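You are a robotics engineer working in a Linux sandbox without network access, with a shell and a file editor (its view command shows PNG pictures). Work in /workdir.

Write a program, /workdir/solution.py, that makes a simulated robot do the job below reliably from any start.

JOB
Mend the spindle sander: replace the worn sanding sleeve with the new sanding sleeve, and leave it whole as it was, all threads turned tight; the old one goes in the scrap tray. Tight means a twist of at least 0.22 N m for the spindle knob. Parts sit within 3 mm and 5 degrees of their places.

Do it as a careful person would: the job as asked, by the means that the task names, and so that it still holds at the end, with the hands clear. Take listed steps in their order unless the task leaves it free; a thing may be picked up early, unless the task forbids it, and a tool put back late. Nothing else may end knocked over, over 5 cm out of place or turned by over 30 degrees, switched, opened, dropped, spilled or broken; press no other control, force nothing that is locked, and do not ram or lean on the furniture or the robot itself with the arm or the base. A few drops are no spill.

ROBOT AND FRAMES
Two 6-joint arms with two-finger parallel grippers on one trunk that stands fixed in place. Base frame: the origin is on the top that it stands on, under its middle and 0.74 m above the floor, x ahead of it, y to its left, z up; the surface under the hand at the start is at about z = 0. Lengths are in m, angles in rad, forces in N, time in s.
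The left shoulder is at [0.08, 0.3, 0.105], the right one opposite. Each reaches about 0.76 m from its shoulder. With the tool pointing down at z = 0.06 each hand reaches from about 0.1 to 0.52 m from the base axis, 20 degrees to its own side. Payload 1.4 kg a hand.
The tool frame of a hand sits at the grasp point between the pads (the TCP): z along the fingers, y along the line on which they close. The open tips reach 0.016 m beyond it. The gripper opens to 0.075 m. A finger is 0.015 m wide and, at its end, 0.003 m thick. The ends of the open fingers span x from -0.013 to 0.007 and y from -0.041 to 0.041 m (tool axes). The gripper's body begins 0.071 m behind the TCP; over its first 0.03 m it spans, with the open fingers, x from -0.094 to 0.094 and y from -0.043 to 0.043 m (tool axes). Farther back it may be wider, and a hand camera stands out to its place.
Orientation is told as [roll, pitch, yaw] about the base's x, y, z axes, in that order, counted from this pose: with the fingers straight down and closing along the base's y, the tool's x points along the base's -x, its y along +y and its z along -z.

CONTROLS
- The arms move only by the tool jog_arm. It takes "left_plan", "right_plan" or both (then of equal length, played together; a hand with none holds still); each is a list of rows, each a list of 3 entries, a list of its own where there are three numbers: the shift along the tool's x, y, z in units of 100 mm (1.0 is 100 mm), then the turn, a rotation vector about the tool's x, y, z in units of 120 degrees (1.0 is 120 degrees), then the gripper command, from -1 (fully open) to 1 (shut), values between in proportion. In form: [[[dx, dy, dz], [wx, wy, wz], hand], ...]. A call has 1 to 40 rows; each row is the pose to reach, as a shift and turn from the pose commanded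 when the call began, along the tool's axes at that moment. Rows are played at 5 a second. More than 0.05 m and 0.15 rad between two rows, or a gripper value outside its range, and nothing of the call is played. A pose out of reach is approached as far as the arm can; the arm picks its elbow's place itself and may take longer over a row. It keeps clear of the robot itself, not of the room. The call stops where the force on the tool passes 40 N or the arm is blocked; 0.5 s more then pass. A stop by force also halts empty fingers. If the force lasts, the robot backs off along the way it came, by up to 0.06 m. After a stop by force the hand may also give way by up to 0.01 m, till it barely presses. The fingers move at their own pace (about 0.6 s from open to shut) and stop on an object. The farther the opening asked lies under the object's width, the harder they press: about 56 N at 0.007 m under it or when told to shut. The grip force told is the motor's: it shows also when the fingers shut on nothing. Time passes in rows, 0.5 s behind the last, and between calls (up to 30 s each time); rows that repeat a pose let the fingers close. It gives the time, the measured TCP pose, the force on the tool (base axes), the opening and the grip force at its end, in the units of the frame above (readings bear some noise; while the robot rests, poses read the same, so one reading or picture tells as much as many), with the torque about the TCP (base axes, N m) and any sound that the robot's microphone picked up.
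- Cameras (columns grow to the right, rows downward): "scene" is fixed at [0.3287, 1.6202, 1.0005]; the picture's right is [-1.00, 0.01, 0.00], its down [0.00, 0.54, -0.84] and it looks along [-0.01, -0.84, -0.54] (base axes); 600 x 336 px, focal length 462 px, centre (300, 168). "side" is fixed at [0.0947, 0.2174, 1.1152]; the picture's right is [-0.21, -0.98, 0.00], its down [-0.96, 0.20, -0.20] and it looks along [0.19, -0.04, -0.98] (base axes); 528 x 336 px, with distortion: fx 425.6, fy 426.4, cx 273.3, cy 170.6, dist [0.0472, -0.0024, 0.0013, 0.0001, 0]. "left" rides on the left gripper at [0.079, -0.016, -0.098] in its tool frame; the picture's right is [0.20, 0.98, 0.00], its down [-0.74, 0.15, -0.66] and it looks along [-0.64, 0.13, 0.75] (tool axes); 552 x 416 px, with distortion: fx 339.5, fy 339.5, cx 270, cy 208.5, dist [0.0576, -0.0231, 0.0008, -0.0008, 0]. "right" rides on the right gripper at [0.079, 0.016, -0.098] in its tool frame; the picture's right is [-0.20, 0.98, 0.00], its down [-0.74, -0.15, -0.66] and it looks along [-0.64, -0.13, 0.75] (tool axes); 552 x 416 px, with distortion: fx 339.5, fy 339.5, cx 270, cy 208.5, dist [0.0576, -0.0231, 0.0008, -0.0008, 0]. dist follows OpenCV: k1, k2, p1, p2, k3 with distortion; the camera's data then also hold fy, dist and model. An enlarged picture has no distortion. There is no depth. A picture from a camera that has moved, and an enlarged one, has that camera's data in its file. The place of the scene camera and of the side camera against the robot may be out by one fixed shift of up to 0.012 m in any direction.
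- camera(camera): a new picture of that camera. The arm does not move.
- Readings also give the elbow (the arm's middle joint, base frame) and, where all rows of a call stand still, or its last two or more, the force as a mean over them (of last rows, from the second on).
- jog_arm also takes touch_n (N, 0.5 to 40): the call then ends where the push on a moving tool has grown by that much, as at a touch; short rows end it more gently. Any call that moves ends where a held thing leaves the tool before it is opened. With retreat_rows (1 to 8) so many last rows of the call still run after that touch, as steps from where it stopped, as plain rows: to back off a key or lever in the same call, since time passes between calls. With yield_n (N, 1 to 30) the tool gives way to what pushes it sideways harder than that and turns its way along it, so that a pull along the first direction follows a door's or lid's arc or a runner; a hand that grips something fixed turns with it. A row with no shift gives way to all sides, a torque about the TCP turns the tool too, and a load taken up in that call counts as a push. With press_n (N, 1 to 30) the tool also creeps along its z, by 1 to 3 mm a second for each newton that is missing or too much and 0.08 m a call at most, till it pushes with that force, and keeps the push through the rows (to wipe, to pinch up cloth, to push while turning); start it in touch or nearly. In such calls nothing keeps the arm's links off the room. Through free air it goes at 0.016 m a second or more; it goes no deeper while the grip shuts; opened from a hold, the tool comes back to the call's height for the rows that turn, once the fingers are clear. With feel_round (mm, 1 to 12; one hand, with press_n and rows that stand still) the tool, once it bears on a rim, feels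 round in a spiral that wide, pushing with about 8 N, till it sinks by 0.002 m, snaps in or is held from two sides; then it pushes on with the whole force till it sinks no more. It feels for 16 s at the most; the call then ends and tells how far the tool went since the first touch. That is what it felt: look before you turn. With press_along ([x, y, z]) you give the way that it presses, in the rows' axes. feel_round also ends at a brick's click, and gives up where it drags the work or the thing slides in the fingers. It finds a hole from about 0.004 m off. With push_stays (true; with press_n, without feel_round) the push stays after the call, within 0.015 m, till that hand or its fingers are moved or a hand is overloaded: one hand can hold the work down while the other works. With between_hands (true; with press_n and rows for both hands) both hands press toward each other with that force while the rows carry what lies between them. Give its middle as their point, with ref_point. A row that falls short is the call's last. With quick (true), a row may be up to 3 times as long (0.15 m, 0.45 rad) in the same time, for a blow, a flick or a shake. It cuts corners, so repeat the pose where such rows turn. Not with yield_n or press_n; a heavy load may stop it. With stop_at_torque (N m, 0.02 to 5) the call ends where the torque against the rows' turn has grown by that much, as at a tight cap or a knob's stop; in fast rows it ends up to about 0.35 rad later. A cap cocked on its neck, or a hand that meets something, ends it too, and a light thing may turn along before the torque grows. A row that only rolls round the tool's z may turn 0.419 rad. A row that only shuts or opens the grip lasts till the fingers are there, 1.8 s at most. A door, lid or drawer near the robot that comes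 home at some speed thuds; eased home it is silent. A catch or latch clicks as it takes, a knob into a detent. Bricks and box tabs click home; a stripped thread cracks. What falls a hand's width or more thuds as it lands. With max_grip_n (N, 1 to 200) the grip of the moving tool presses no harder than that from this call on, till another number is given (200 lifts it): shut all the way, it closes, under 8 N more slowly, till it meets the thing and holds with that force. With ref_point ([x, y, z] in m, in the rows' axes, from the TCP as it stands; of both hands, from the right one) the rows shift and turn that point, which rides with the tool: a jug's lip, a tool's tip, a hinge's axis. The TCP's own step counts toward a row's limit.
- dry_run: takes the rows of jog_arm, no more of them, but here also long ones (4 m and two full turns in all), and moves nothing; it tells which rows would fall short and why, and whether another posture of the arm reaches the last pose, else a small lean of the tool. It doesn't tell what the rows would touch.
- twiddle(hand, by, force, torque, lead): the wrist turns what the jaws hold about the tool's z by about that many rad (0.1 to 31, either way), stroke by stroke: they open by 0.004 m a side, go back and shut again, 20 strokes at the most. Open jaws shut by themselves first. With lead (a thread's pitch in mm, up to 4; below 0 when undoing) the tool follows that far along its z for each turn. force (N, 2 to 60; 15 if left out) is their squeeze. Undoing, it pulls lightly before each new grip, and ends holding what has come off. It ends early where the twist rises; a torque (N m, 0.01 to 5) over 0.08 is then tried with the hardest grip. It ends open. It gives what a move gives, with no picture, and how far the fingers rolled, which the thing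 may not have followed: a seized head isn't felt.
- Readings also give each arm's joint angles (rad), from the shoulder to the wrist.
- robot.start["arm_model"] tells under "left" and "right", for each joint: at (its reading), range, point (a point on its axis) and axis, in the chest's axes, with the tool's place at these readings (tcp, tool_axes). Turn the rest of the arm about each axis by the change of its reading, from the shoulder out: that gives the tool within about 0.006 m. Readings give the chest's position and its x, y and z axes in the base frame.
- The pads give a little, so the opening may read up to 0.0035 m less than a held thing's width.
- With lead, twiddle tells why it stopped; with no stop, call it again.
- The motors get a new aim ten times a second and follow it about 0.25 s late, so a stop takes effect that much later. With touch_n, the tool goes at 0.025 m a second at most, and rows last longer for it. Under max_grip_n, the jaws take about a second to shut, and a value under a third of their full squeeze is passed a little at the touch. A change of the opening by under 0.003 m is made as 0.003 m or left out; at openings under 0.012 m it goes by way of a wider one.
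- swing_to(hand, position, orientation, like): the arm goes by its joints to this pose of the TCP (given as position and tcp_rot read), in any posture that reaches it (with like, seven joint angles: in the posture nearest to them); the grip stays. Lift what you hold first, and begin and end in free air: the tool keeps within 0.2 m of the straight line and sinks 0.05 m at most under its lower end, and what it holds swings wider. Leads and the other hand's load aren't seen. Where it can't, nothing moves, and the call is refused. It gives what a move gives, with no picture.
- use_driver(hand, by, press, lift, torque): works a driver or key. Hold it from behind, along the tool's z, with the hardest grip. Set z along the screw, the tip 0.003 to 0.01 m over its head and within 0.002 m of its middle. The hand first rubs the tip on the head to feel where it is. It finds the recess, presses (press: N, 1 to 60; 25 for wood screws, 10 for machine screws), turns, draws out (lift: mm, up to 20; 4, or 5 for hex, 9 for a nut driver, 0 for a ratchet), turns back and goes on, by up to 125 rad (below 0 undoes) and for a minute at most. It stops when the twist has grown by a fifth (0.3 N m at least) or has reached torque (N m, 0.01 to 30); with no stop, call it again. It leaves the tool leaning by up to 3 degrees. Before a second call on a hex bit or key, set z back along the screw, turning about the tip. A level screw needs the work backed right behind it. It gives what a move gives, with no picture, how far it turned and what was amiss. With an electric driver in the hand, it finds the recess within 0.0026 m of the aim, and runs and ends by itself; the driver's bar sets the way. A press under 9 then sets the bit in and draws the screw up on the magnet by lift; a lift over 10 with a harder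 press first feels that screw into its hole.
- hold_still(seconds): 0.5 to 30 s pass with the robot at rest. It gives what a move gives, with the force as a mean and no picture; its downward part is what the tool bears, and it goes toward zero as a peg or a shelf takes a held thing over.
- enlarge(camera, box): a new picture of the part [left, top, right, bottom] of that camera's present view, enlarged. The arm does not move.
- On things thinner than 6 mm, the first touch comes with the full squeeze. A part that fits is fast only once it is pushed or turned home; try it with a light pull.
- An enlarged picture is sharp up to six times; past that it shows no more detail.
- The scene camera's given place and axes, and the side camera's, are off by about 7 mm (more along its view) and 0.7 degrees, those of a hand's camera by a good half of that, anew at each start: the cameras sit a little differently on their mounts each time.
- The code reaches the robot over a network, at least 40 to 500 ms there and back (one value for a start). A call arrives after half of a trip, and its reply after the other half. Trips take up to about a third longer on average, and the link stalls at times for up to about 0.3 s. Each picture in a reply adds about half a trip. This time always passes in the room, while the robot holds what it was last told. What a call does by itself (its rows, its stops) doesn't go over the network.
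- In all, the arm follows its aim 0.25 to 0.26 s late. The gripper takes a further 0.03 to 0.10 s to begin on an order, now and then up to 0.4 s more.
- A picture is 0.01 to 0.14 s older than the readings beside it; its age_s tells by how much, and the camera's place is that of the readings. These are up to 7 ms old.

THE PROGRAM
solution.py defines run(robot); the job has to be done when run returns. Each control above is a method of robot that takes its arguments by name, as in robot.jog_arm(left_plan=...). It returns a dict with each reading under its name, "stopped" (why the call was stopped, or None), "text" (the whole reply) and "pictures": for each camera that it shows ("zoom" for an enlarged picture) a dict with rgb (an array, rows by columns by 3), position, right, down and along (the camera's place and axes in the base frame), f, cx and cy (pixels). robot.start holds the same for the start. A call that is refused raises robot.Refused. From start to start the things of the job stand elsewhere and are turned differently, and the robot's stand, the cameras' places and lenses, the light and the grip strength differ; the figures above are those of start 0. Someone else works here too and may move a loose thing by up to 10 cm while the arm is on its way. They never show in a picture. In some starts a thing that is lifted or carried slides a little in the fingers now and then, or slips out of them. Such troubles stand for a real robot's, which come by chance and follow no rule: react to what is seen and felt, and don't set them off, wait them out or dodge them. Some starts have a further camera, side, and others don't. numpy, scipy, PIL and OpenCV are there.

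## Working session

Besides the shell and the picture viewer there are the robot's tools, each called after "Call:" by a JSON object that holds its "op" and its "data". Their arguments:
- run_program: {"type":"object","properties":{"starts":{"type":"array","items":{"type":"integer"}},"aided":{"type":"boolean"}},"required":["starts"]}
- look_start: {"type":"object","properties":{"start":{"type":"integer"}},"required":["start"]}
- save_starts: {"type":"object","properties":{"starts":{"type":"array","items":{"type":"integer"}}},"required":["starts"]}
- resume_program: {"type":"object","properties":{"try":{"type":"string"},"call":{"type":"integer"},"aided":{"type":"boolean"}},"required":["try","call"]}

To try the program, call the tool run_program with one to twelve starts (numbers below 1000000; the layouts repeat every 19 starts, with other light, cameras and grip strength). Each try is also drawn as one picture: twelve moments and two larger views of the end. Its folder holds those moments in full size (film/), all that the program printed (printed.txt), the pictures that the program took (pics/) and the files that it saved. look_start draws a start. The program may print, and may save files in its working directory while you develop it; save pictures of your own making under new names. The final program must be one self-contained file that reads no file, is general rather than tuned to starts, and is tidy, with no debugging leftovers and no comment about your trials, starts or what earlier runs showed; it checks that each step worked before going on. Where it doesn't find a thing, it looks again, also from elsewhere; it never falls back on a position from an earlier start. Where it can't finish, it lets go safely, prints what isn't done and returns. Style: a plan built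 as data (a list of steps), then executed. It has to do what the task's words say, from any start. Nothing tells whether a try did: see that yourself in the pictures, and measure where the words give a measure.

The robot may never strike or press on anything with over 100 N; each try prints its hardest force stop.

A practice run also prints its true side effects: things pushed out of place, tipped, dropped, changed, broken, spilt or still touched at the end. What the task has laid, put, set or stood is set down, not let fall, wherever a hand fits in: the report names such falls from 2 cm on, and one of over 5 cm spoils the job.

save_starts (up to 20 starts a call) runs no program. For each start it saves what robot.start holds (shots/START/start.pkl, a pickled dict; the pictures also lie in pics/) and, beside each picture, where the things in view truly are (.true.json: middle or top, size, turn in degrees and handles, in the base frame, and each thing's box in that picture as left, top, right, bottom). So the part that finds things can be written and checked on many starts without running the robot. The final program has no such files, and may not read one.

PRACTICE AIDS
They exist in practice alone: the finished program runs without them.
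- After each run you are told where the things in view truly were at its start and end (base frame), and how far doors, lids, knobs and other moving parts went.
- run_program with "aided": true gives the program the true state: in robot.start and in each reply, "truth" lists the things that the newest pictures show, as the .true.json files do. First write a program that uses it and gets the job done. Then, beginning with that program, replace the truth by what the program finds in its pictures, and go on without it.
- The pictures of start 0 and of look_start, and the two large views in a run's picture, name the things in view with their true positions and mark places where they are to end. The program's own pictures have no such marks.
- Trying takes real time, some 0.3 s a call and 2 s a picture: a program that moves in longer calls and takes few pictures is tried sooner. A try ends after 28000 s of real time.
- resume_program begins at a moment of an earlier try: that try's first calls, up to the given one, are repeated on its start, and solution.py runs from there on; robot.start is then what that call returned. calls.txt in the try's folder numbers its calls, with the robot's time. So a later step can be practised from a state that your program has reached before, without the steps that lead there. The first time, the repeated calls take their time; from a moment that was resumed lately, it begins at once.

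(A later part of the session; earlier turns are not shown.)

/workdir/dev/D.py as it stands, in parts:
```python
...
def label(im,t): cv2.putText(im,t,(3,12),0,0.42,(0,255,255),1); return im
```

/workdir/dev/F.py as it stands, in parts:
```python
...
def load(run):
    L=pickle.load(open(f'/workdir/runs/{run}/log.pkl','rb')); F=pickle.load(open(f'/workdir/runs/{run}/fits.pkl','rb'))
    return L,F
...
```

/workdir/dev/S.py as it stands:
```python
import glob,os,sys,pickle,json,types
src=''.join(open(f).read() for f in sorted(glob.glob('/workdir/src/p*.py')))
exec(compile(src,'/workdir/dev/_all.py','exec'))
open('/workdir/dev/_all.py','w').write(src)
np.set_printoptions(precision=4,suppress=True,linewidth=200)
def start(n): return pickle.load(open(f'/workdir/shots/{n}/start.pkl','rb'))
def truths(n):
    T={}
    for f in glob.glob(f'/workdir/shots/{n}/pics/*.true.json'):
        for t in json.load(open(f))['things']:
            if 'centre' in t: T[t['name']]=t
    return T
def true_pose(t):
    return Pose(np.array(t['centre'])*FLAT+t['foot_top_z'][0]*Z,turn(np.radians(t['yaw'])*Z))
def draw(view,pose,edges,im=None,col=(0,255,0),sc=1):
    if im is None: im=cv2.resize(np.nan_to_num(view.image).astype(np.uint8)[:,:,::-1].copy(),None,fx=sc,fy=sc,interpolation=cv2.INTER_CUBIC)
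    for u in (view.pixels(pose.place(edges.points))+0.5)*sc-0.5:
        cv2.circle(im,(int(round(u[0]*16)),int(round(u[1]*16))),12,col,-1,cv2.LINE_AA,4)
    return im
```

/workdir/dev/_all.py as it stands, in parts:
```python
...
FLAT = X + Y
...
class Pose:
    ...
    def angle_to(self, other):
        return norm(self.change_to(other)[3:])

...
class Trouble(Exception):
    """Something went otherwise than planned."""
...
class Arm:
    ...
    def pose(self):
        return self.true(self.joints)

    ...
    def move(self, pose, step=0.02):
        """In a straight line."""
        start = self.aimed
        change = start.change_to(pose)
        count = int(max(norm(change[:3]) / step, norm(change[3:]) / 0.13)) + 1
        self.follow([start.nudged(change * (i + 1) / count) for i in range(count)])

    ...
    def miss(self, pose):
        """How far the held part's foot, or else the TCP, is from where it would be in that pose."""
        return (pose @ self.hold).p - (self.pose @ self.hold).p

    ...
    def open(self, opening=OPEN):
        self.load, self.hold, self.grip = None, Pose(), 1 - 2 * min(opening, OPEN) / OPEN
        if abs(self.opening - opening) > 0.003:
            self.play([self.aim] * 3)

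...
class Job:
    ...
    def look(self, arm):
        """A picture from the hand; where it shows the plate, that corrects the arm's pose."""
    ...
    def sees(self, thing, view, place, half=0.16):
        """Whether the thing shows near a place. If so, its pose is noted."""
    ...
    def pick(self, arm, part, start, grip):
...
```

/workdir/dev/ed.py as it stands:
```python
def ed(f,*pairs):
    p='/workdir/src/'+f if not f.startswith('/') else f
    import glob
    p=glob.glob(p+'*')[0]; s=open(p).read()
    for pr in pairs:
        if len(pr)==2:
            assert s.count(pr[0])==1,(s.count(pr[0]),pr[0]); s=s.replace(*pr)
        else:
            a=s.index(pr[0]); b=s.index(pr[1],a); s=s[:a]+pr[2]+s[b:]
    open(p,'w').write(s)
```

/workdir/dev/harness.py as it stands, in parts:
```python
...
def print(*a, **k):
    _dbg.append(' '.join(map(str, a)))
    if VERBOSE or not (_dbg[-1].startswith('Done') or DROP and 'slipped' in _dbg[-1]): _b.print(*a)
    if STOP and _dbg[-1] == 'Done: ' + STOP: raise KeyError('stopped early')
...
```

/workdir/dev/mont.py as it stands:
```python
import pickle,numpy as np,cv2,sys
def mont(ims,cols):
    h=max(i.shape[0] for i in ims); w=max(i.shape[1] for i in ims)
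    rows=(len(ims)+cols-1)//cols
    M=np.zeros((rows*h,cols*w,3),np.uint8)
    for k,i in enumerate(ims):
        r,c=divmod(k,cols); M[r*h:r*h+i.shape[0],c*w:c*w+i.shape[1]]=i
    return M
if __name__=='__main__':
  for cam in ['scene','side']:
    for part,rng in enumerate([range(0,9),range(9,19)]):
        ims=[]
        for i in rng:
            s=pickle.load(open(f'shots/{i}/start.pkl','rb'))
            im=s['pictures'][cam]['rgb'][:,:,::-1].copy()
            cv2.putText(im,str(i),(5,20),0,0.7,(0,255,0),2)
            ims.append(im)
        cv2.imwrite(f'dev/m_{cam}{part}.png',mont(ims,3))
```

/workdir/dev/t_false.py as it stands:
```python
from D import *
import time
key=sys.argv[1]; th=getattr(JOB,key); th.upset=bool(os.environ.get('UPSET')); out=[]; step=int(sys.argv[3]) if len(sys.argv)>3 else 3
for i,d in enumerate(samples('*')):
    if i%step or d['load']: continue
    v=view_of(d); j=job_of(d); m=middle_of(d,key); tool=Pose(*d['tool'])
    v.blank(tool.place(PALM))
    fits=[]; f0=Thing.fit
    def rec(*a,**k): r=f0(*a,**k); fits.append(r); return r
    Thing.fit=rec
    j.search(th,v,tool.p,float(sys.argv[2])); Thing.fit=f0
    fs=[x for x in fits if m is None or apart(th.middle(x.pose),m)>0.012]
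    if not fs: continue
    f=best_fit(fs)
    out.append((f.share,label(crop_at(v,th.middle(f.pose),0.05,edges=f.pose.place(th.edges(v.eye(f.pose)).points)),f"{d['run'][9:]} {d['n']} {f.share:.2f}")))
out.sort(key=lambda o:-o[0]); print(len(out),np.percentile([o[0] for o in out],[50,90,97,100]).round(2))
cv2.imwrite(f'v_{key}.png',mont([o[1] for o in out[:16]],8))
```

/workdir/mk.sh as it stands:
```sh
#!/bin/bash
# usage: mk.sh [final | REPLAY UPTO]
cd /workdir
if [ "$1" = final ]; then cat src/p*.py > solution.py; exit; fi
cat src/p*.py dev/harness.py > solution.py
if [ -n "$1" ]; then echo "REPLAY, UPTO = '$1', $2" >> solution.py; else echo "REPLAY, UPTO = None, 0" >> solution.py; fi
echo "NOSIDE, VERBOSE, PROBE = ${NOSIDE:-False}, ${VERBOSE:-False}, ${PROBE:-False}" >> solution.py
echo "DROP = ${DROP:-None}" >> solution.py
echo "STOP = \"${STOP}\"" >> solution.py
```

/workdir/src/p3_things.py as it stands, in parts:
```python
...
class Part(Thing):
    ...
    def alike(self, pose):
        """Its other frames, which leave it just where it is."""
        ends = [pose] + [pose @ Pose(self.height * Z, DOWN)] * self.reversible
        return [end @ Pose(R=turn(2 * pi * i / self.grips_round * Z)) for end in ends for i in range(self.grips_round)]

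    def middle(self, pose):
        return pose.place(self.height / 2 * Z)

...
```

Call:
{"op": "resume_program", "data": {"try": "031_start26", "call": 155, "aided": true}}

```text
start 26: the program ran to its end; ended at 669 s after 187 calls; force stops 0; side effects: none; picture: runs/032_start26/film.png
truly, at the start (base frame, m): new sanding sleeve middle [0.25, -0.136, 0.025], turned -152.0 degrees; spindle washer middle [0.27, 0.165, 0.061], turned -90.0 degrees; spindle knob middle [0.27, 0.165, 0.077], turned -90.0 degrees; worn sanding sleeve middle [0.27, 0.165, 0.033], turned -90.0 degrees; scrap tray top [0.39, 0.397, 0.004], turned -115.0 degrees; scrap tray middle [0.39, 0.397, 0.02], turned -115.0 degrees; wide sanding sleeve middle [0.36, -0.175, 0.025], turned -90.0 degrees; spindle sander leaflet middle [0.664, 0.174, 0.133], turned -97.0 degrees; cherry shelf bracket middle [0.694, -0.265, 0.01], turned -104.0 degrees; maple shelf bracket middle [0.698, 0.583, 0.01], turned -82.0 degrees
truly, at the end (base frame, m): new sanding sleeve middle [0.25, -0.136, 0.025], turned -152.0 degrees; spindle washer middle [0.27, 0.165, 0.061], turned -90.0 degrees; spindle knob middle [0.3, 0.199, 0.028], turned 108.0 degrees; worn sanding sleeve middle [0.27, 0.165, 0.033], turned -90.0 degrees; scrap tray top [0.39, 0.397, 0.004], turned -115.0 degrees; scrap tray middle [0.39, 0.397, 0.02], turned -115.0 degrees; wide sanding sleeve middle [0.36, -0.175, 0.025], turned -90.0 degrees; spindle sander leaflet middle [0.664, 0.174, 0.133], turned -97.0 degrees; pull backplate middle [0.309, -0.75, 0.026], turned -90.0 degrees; hardware board middle [0.335, -0.75, 0.014], turned -90.0 degrees
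lay the knob aside: the knob slipped out of the fingers
lay the knob aside: the knob is not where it should be
lay the knob aside: the knob is not where it should be
lay the knob aside: the knob is not where it should be
lay the knob aside: the knob is not where it should be
lay the knob aside: the knob is not where it should be
lay the knob aside: the knob is not where it should be
lay the knob aside: the knob is not where it should be
Not done: lay the knob aside; lay the washer aside; put the worn sleeve in the scrap tray; put the new sleeve on the drum; put the washer back; put the knob back; tighten the knob; take the hands away
calls 343 pictures 61 cpu 184
```

```bash
cd /workdir && sed -n '/STOP 155/,$p' runs/032_start26/debug.txt | cut -c1-180 | head -50; cd dev; cat > pics.py <<'EOF'
from D import *
run=sys.argv[1]; L=pickle.load(open(f'/workdir/runs/{run}/log.pkl','rb')); ims=[]
for n in eval(sys.argv[2]):
    if L[n][0]=='camera': ims.append(label(cv2.resize(list(L[n][2]['pictures'].values())[0]['rgb'][:,:,::-1].copy(),(552,416)),f'{n}'))
cv2.imwrite('v.png',mont(ims,min(3,len(ims))))
EOF
python3 pics.py 032_start26 "range(160,225)"
```

```text
      STOP 155 stopped in row 2 (left hand): the held thing left the tool; the commanded pose is now the measured one
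lay the knob aside: the knob slipped out of the fingers
   [160] sight left n 105 [1.1 0.6 0.2] [-0.11 -0.22 -0.07]
   [160] spindle knob share 0.00 n 0 at [271.1 183.3  68. ] tilt 0.0 err [-29.2 -34.7  53.3] yaw 108.0 truetilt 180 z [0.014, 0.042]
   [160] search knob share 0.64 n 16 at [295.9 215.5  13.6] tilt 0.0 err [-4.4 -2.6 -1.1] yaw 108.0 truetilt 180 z [0.014, 0.042]
   [163] sight left n 156 [-0.   1.2 -0.4] [-0.04  0.19  0.2 ]
   [163] spindle knob share 0.00 n 18 at [272.7 183.3  72.2] tilt 0.0 err [-27.5 -34.8  57.4] yaw 108.0 truetilt 180 z [0.014, 0.042]
   [163] search knob share 0.72 n 47 at [300.6 218.6  41.3] tilt 0.2 err [0.3 0.5 0.1] yaw 108.0 truetilt 180 z [0.014, 0.042]
   [164] plan knob: none
   [166] plan knob: none
   [168] plan knob left grip [-0.   0.  14.5] tilt 180 from [300.6 218.6  41.3] roll 1.52 to [235.7 282.5  40.5] roll -0.08
   [172] sight left n 134 [-0.4  0.7  0.1] [ 0.05 -0.11  0.06]
   [172] search knob share 0.70 n 47 at [300.2 218.   42.7] tilt 0.1 err [-0.1 -0.1  1.5] yaw 108.0 truetilt 180 z [0.014, 0.042]
   [180] lower left 0.8 lag [0.7 0.1 1.7] miss [-0.6  0.1 -0.8]
   [181] sight left n 103 [-0.9 -0.6  0.5] [ 0.09 -0.25 -0.15]
   [181] search knob share 0.38 n 24 at [309.8 214.7  14.7] tilt 0.0 err [ 9.5 -3.4 -0. ] yaw 108.0 truetilt 180 z [0.014, 0.042]
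lay the knob aside: the knob is not where it should be
   [186] sight left n 102 [ 0.3 -0.2 -0.3] [0.12 0.23 0.16]
   [186] spindle knob share 0.00 n 16 at [272.5 184.2  67.1] tilt 0.0 err [-27.8 -33.8  52.3] yaw 108.0 truetilt 180 z [0.014, 0.042]
   [186] search knob share 0.86 n 57 at [300.  218.2  42. ] tilt 0.2 err [-0.4  0.1  0.8] yaw 108.0 truetilt 180 z [0.014, 0.042]
   [189] sight left n 137 [ 0.1 -1.2 -0.3] [ 0.01  0.16 -0.3 ]
   [189] spindle knob share 0.00 n 13 at [272.2 182.2  74.6] tilt 0.0 err [-28.1 -35.9  59.9] yaw 108.0 truetilt 180 z [0.014, 0.042]
   [189] search knob share 0.88 n 57 at [299.5 218.7  43.3] tilt 0.1 err [-0.8  0.7  2. ] yaw 108.0 truetilt 180 z [0.014, 0.042]
   [190] plan knob: none
   [192] plan knob: none
   [194] plan knob left grip [-0.   0.  14.5] tilt 180 from [299.2 219.1  44.1] roll 1.50 to [235.7 282.5  40.5] roll -0.87
   [198] sight left n 136 [0.4 1.7 0.6] [-0.05 -0.24  0.26]
   [198] search knob share 0.75 n 45 at [300.1 217.9  42.8] tilt 0.1 err [-0.2 -0.2  1.6] yaw 108.0 truetilt 180 z [0.014, 0.042]
   [209] lower left 1.1 lag [ 0.8 -0.6  5.6] miss [-0.2 -0.  -1.1]
   [210] sight left n 105 [-1.  -0.8  0.2] [-0.02 -0.24 -0.21]
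   [210] search knob share 0.38 n 17 at [309.3 215.5  13.8] tilt 0.1 err [ 9.  -2.6 -1. ] yaw 108.0 truetilt 180 z [0.014, 0.042]
lay the knob aside: the knob is not where it should be
   [215] sight left n 102 [ 0.2  0.3 -0.5] [0.01 0.28 0.25]
   [215] spindle knob share 0.00 n 18 at [271.7 184.4  68. ] tilt 0.1 err [-28.6 -33.7  53.3] yaw 108.0 truetilt 180 z [0.014, 0.042]
   [215] search knob share 0.88 n 56 at [299.6 218.2  42.4] tilt 0.1 err [-0.7  0.1  1.1] yaw 108.0 truetilt 180 z [0.014, 0.042]
   [218] sight left n 140 [ 0.8 -0.2 -0.3] [ 0.05  0.13 -0.  ]
   [218] spindle knob share 0.00 n 11 at [272.2 182.2  74.7] tilt 0.0 err [-28.1 -35.8  59.9] yaw 108.0 truetilt 180 z [0.014, 0.042]
   [218] search knob share 0.85 n 58 at [299.5 218.7  43.2] tilt 0.1 err [-0.8  0.6  1.9] yaw 108.0 truetilt 180 z [0.014, 0.042]
   [219] plan knob: none
   [221] plan knob: none
   [223] plan knob left grip [-0.   0.  14.5] tilt 180 from [299.5 218.6  43.2] roll 1.50 to [235.7 282.5  40.5] roll 0.70
   [227] sight left n 135 [-0.3  0.3  0.4] [-0.14 -0.18 -0.14]
   [227] search knob share 0.75 n 43 at [300.3 218.2  42.2] tilt 0.2 err [-0.  0.  1.] yaw 108.0 truetilt 180 z [0.014, 0.042]
   [235] lower left 0.2 lag [ 0.7 -0.2  0.6] miss [-0.2 -0.2 -0.2]
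   [236] sight left n 100 [-0.5  0.   0.2] [ 0.04 -0.21 -0.03]
   [236] search knob share 0.41 n 20 at [310.9 224.4  14.2] tilt 0.2 err [10.6  6.3 -0.5] yaw 108.0 truetilt 180 z [0.014, 0.042]
lay the knob aside: the knob is not where it should be
   [241] sight left n 103 [-0.1  0.1 -0.5] [0.07 0.27 0.27]
   [241] spindle knob share 0.00 n 22 at [272.3 184.1  67.1] tilt 0.0 err [-28.  -34.   52.3] yaw 108.0 truetilt 180 z [0.014, 0.042]
   [241] search knob share 0.87 n 56 at [299.2 218.3  43.2] tilt 0.1 err [-1.2  0.3  1.9] yaw 108.0 truetilt 180 z [0.014, 0.042]
```

View /workdir/dev/v.png

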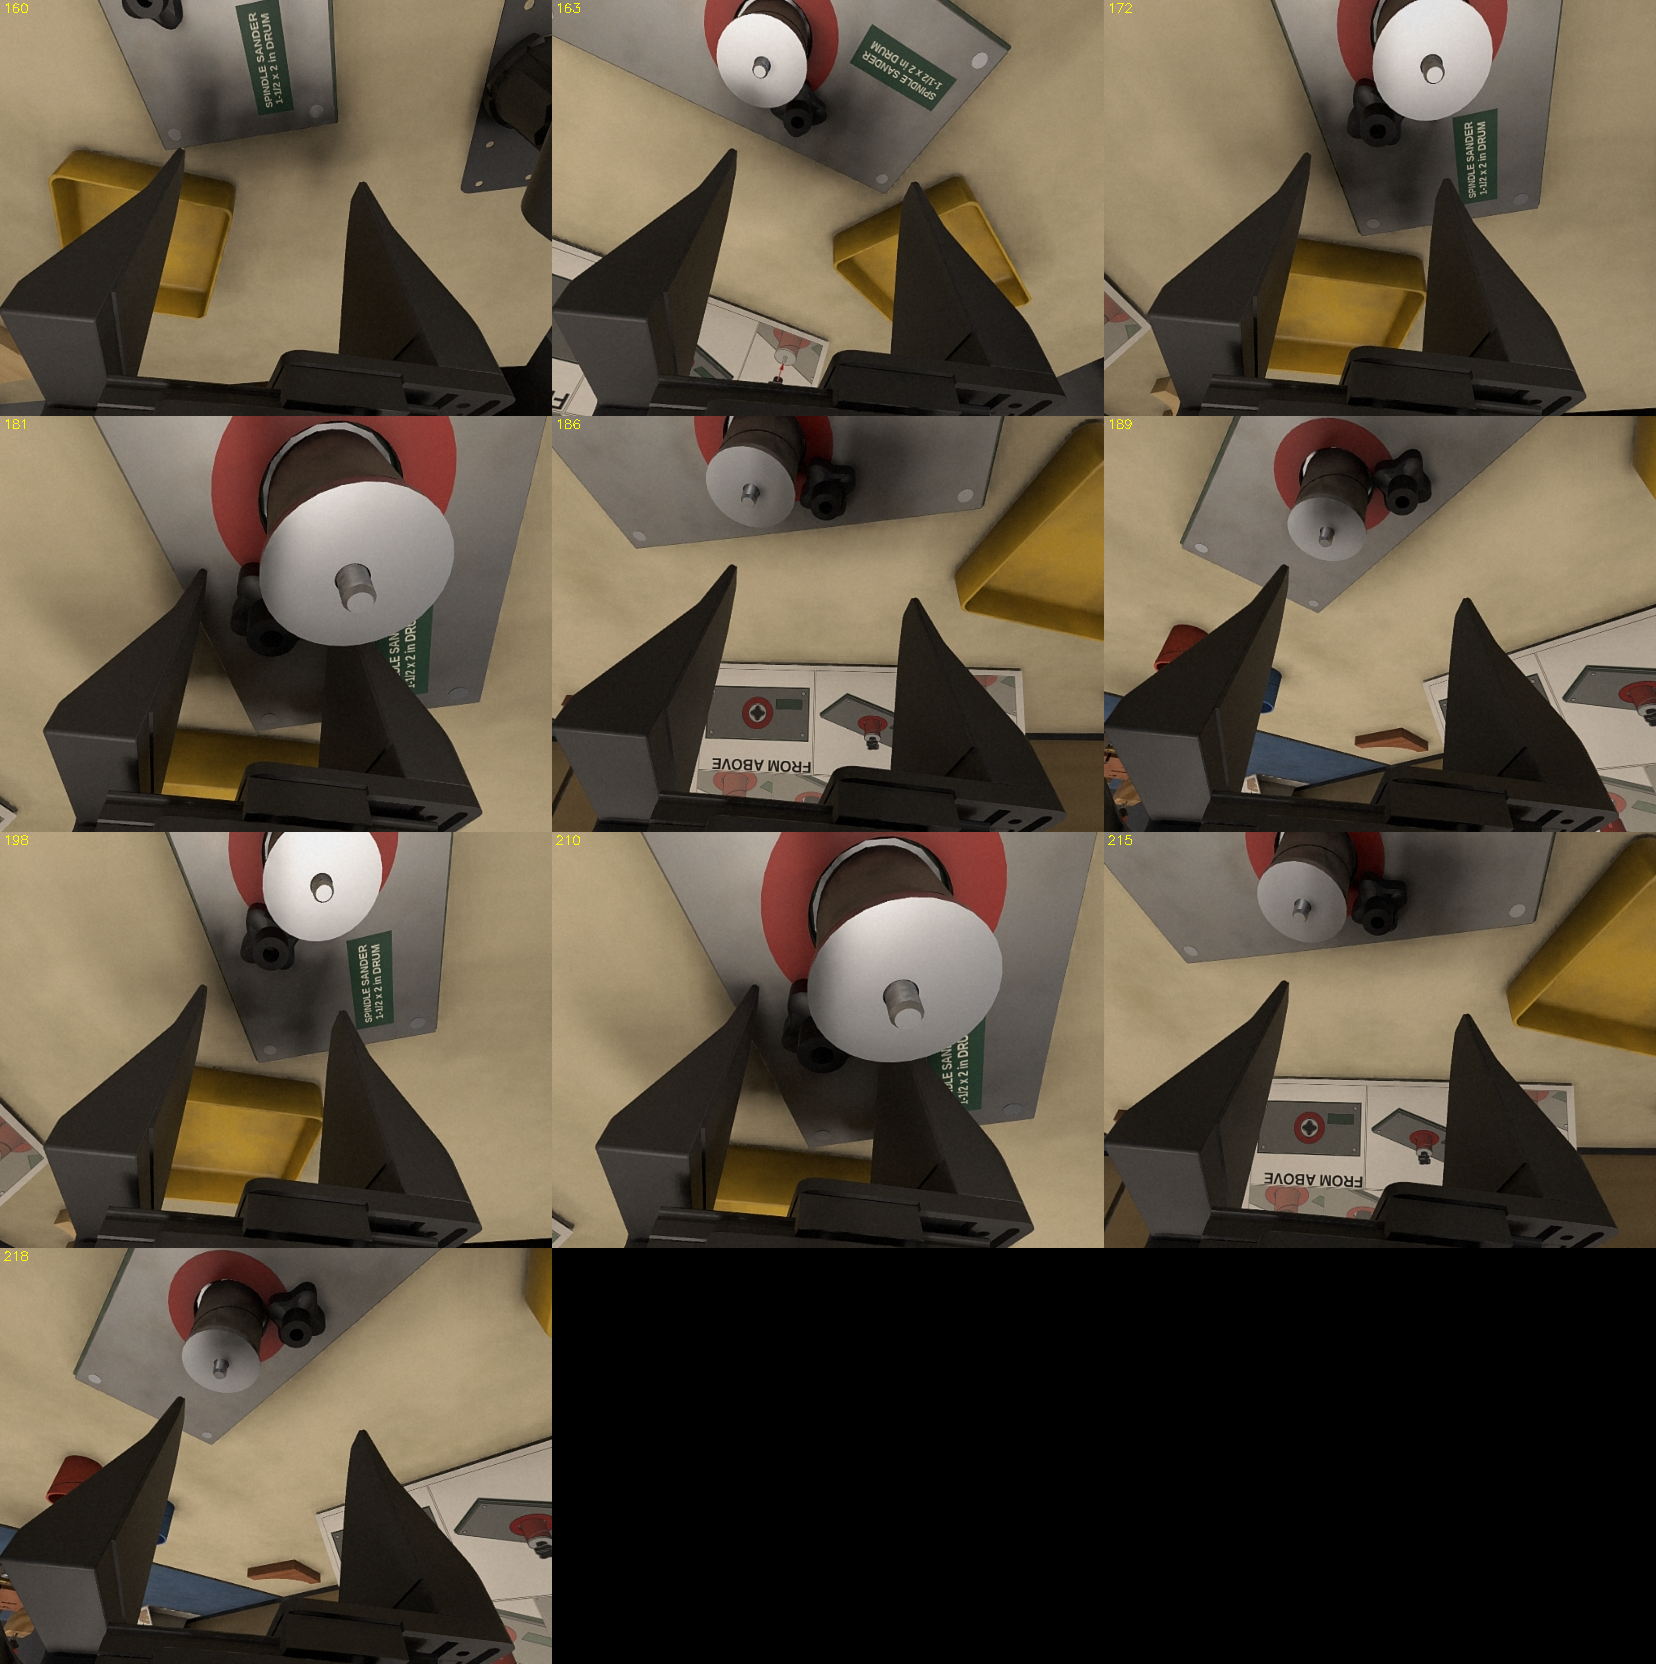

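```bash
cd /workdir/dev && cat > e_e.py <<'EOF'
from ed import ed
ed('p5',
('''    def confirm(self, arm, part, pose, near):''','''    def pick(self''',
'''    def seen_near(self, arm, part, pose, near):
        """The part's frame next to a pose, if the hand sees it lie about so."""
        if self.sees(part, self.look(arm), part.middle(pose), near):
            part.pose = min(part.alike(part.pose), key=pose.angle_to)
            if part.pose.angle_to(pose) < 0.5:
                return part.pose
        return None

    def confirm(self, arm, part, pose, near):
        if not self.seen_near(arm, part, pose, near):
            raise Trouble(f"the {part.name} is not where it should be")
        return part.pose

'''),
('''        start = self.confirm(arm, part, start, 0.006)
        arm.move(arm.aimed + arm.miss(start @ grip) * FLAT)
''','''        part.pose = self.seen_near(arm, part, start, 0.006) or start       # the spindle may hide it from here
        arm.move(arm.aimed + arm.miss(part.pose @ grip) * FLAT)
'''))
EOF
python3 e_e.py; cd ..; STOP="lay the washer aside" ./mk.sh 031_start26 155
```

```text
(no output)
```

Call:
{"op": "resume_program", "data": {"try": "031_start26", "call": 155, "aided": true}}

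```text
start 26: the program ran to its end; ended at 367 s after 39 calls; force stops 0; side effects: none; picture: runs/033_start26/film.png
truly, at the start (base frame, m): new sanding sleeve middle [0.25, -0.136, 0.025], turned -152.0 degrees; spindle washer middle [0.27, 0.165, 0.061], turned -90.0 degrees; spindle knob middle [0.27, 0.165, 0.077], turned -90.0 degrees; worn sanding sleeve middle [0.27, 0.165, 0.033], turned -90.0 degrees; scrap tray top [0.39, 0.397, 0.004], turned -115.0 degrees; scrap tray middle [0.39, 0.397, 0.02], turned -115.0 degrees; wide sanding sleeve middle [0.36, -0.175, 0.025], turned -90.0 degrees; spindle sander leaflet middle [0.664, 0.174, 0.133], turned -97.0 degrees; cherry shelf bracket middle [0.694, -0.265, 0.01], turned -104.0 degrees; maple shelf bracket middle [0.698, 0.583, 0.01], turned -82.0 degrees
truly, at the end (base frame, m): sanding drum middle [0.27, 0.165, 0.033], turned -90.0 degrees; new sanding sleeve middle [0.25, -0.136, 0.025], turned -152.0 degrees; spindle washer middle [0.302, 0.265, 0.016], turned -53.0 degrees; spindle knob middle [0.237, 0.265, 0.028], turned -151.0 degrees; worn sanding sleeve middle [0.27, 0.165, 0.033], turned -90.0 degrees; scrap tray top [0.39, 0.397, 0.004], turned -115.0 degrees; scrap tray middle [0.39, 0.397, 0.02], turned -115.0 degrees; wide sanding sleeve middle [0.36, -0.175, 0.025], turned -90.0 degrees; spindle sander leaflet middle [0.664, 0.174, 0.133], turned -97.0 degrees; pull backplate middle [0.309, -0.75, 0.026], turned -90.0 degrees; hardware board middle [0.335, -0.75, 0.014], turned -90.0 degrees
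lay the knob aside: the knob slipped out of the fingers
  File "solution.py", line 1399, in run
    print("Done:", plan.pop(0)[0])
    ~~~~~^^^^^^^^^^^^^^^^^^^^^^^^^
  File "solution.py", line 1416, in print
    if STOP and _dbg[-1] == 'Done: ' + STOP: raise KeyError('stopped early')
                                             ^^^^^^^^^^^^^^^^^^^^^^^^^^^^^^^
KeyError: 'stopped early'

calls 195 pictures 39 cpu 31
```

```bash
cd /workdir && sed -n '/STOP 155/,$p' runs/033_start26/debug.txt | cut -c1-180 | head -50; sed -n '150,165p' runs/033_start26/calls.txt; sed -n '150,165p' runs/032_start26/calls.txt; python3 - <<'EOF'
import pickle
for r in ('032_start26','033_start26'):
    L=pickle.load(open(f'/workdir/runs/{r}/log.pkl','rb'))
    for i in range(153,160): print(i,L[i][0],L[i][2].get('time'),L[i][2].get('left_position'),L[i][2].get('left_gripper_width'),L[i][2].get('stopped'))
EOF
```

```text
      STOP 155 stopped in row 2 (left hand): the held thing left the tool; the commanded pose is now the measured one
lay the knob aside: the knob slipped out of the fingers
   [160] sight left n 90 [ 1.1  1.6 -0.4] [ 0.04 -0.12 -0.04]
   [160] spindle knob share 0.00 n 0 at [271.1 183.3  68. ] tilt 0.0 err [ 35.4 -99.2  53.3] yaw -151.0 truetilt 0 z [0.014, 0.042]
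   [160] search knob share 0.86 n 57 at [235.3 281.3  15.1] tilt 0.1 err [-0.4 -1.2  0.4] yaw -151.0 truetilt 0 z [0.014, 0.042]
   [163] sight left n 195 [-0.1 -1.2  0.2] [-0.15  0.24  0.29]
   [163] search knob share 0.85 n 47 at [234.3 282.4  14.5] tilt 0.0 err [-1.4 -0.1 -0.3] yaw -151.0 truetilt 0 z [0.014, 0.042]
Done: lay the knob aside
   [165] plan washer left grip [ 0.  0. 13.] tilt 0 from [271.1 183.3  59. ] roll 0.04 to [301.7 284.1  14. ] roll 0.13
   [169] sight left n 167 [ 0.3  0.4 -0. ] [ 0.12  0.01 -0.13]
   [169] spindle washer share 0.70 n 57 at [271.  183.4  58.4] tilt 0.0 err [-0.1  0.1 -0.5] yaw -90.0 truetilt 0 z [0.059, 0.063]
   [169] search washer share 0.14 n 20 at [293.1 201.8  13.4] tilt 0.1 err [ 21.9  18.5 -45.5] yaw -90.0 truetilt 0 z [0.059, 0.063]
   [174] lower left -0.5 lag [-1.3  1.9  1.2] miss [ 0.3 -0.5  0.5]
   [175] sight left n 145 [-0.8  0.6  0. ] [ 0.07  0.07 -0.02]
   [175] spindle washer share 0.73 n 63 at [270.7 183.5  58.9] tilt 0.0 err [-0.4  0.1  0. ] yaw -90.0 truetilt 0 z [0.059, 0.063]
   [177] closed left on washer 0.0459
   [181] hold [-0.2  0.  10.8] washer share 0.87 n 64 at [300.6 285.4  89. ] tilt 0.3 err [-0.   0.3  0.1] yaw -53.0 truetilt 0 z [0.089, 0.093]
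   [188] lower left 0.4 lag [-0.7  1.2  1.3] miss [-0.3  0.3 -0.4]
   [190] lower left 16.1 lag [-0.8  1.2  6.9] miss [ -0.1   0.4 -16.1]
   [194] sight left n 84 [ 0.5 -0.1 -0.4] [ 0.02 -0.03 -0.01]
   [194] search washer share 0.97 n 74 at [300.9 284.2  13.4] tilt 0.1 err [ 0.3  0.1 -0.5] yaw -53.0 truetilt 0 z [0.014, 0.018]
Done: lay the washer aside
  File "solution.py", line 1399, in run
    print("Done:", plan.pop(0)[0])
    ~~~~~^^^^^^^^^^^^^^^^^^^^^^^^^
  File "solution.py", line 1416, in print
    if STOP and _dbg[-1] == 'Done: ' + STOP: raise KeyError('stopped early')
                                             ^^^^^^^^^^^^^^^^^^^^^^^^^^^^^^^
KeyError: 'stopped early'

calls 195 pictures 39 cpu 31
150 292.6 s jog_arm
151 292.7 s dry_run
152 295.5 s jog_arm
153 295.6 s camera
154 296.6 s jog_arm
155 297.6 s jog_arm
156 312.8 s jog_arm
157 314.4 s jog_arm
158 314.4 s dry_run
159 317.6 s jog_arm
160 317.7 s camera
161 327.7 s dry_run
162 330.7 s jog_arm
163 330.8 s camera
164 336.3 s dry_run
165 336.4 s dry_run
150 292.6 s jog_arm
151 292.7 s dry_run
152 295.5 s jog_arm
153 295.6 s camera
154 296.6 s jog_arm
155 298.0 s jog_arm
156 315.1 s jog_arm
157 316.7 s jog_arm
158 316.8 s dry_run
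159 320.0 s jog_arm
160 320.1 s camera
161 328.8 s dry_run
162 331.0 s jog_arm
163 331.0 s camera
164 335.9 s dry_run
165 336.0 s dry_run
153 camera None None None None
154 jog_arm 296.6 [0.2384, 0.2681, 0.1095] 0.0309 None
155 jog_arm 298.0 [0.2385, 0.2679, 0.0783] 0.016 stopped in row 2 (left hand): the held thing left the tool; the commanded pose is now the measured one
156 jog_arm 315.1 [0.2375, 0.2678, 0.1198] 0.0 None
157 jog_arm 316.7 [0.2375, 0.2679, 0.1207] 0.0751 None
158 dry_run None None None None
159 jog_arm 320.0 [0.2442, 0.2636, 0.1411] 0.0751 None
153 camera None None None None
154 jog_arm 296.6 [0.2384, 0.2681, 0.1095] 0.0309 None
155 jog_arm 298.0 [0.2385, 0.2679, 0.0783] 0.016 stopped in row 2 (left hand): the held thing left the tool; the commanded pose is now the measured one
156 jog_arm 312.8 [0.2373, 0.2686, 0.1189] 0.0309 None
157 jog_arm 314.4 [0.2373, 0.2692, 0.1203] 0.0745 None
158 dry_run None None None None
159 jog_arm 317.6 [0.2434, 0.2647, 0.1417] 0.0745 None
```

```bash
cd /workdir; STOP="lay the washer aside" ./mk.sh 032_start26 163
```

```text
(no output)
```

Call:
{"op": "resume_program", "data": {"try": "032_start26", "call": 163, "aided": true}}

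```text
start 26: the program ran to its end; ended at 488 s after 58 calls; force stops 0; side effects: none; picture: runs/034_start26/film.png
truly, at the start (base frame, m): new sanding sleeve middle [0.25, -0.136, 0.025], turned -152.0 degrees; spindle washer middle [0.27, 0.165, 0.061], turned -90.0 degrees; spindle knob middle [0.27, 0.165, 0.077], turned -90.0 degrees; worn sanding sleeve middle [0.27, 0.165, 0.033], turned -90.0 degrees; scrap tray top [0.39, 0.397, 0.004], turned -115.0 degrees; scrap tray middle [0.39, 0.397, 0.02], turned -115.0 degrees; wide sanding sleeve middle [0.36, -0.175, 0.025], turned -90.0 degrees; spindle sander leaflet middle [0.664, 0.174, 0.133], turned -97.0 degrees; cherry shelf bracket middle [0.694, -0.265, 0.01], turned -104.0 degrees; maple shelf bracket middle [0.698, 0.583, 0.01], turned -82.0 degrees
truly, at the end (base frame, m): sanding drum middle [0.27, 0.165, 0.033], turned -90.0 degrees; new sanding sleeve middle [0.25, -0.136, 0.025], turned -152.0 degrees; spindle washer middle [0.303, 0.265, 0.016], turned -60.0 degrees; spindle knob middle [0.236, 0.265, 0.028], turned -151.0 degrees; worn sanding sleeve middle [0.27, 0.165, 0.033], turned -90.0 degrees; scrap tray top [0.39, 0.397, 0.004], turned -115.0 degrees; scrap tray middle [0.39, 0.397, 0.02], turned -115.0 degrees; wide sanding sleeve middle [0.36, -0.175, 0.025], turned -90.0 degrees; spindle sander leaflet middle [0.664, 0.174, 0.133], turned -97.0 degrees; pull backplate middle [0.309, -0.75, 0.026], turned -90.0 degrees; hardware board middle [0.335, -0.75, 0.014], turned -90.0 degrees
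lay the knob aside: the knob slipped out of the fingers
lay the knob aside: the knob is not where it should be
  File "solution.py", line 1399, in run
    print("Done:", plan.pop(0)[0])
    ~~~~~^^^^^^^^^^^^^^^^^^^^^^^^^
  File "solution.py", line 1416, in print
    if STOP and _dbg[-1] == 'Done: ' + STOP: raise KeyError('stopped early')
                                             ^^^^^^^^^^^^^^^^^^^^^^^^^^^^^^^
KeyError: 'stopped early'

calls 222 pictures 46 cpu 123
```

```bash
cd /workdir; DROP="dict(all=['kno<','kno>','kno>','was<'],others=[['was<'],['kno>']],seed=1)" ./mk.sh; cd dev; sed -i 's/fits=\[\]; f0=Thing.fit/fits=[]; f0=Thing.refine/; s/Thing.fit=rec/Thing.refine=rec/; s/Thing.fit=f0/Thing.refine=f0/' t_false.py; export OPENBLAS_NUM_THREADS=1; (UPSET=1 nohup python3 t_false.py washer 0.16 9 > w.txt 2>&1; UPSET=1 nohup python3 t_false.py knob 0.16 9 > k.txt 2>&1 ) > /dev/null 2>&1 &
```

```text
(no output)
```

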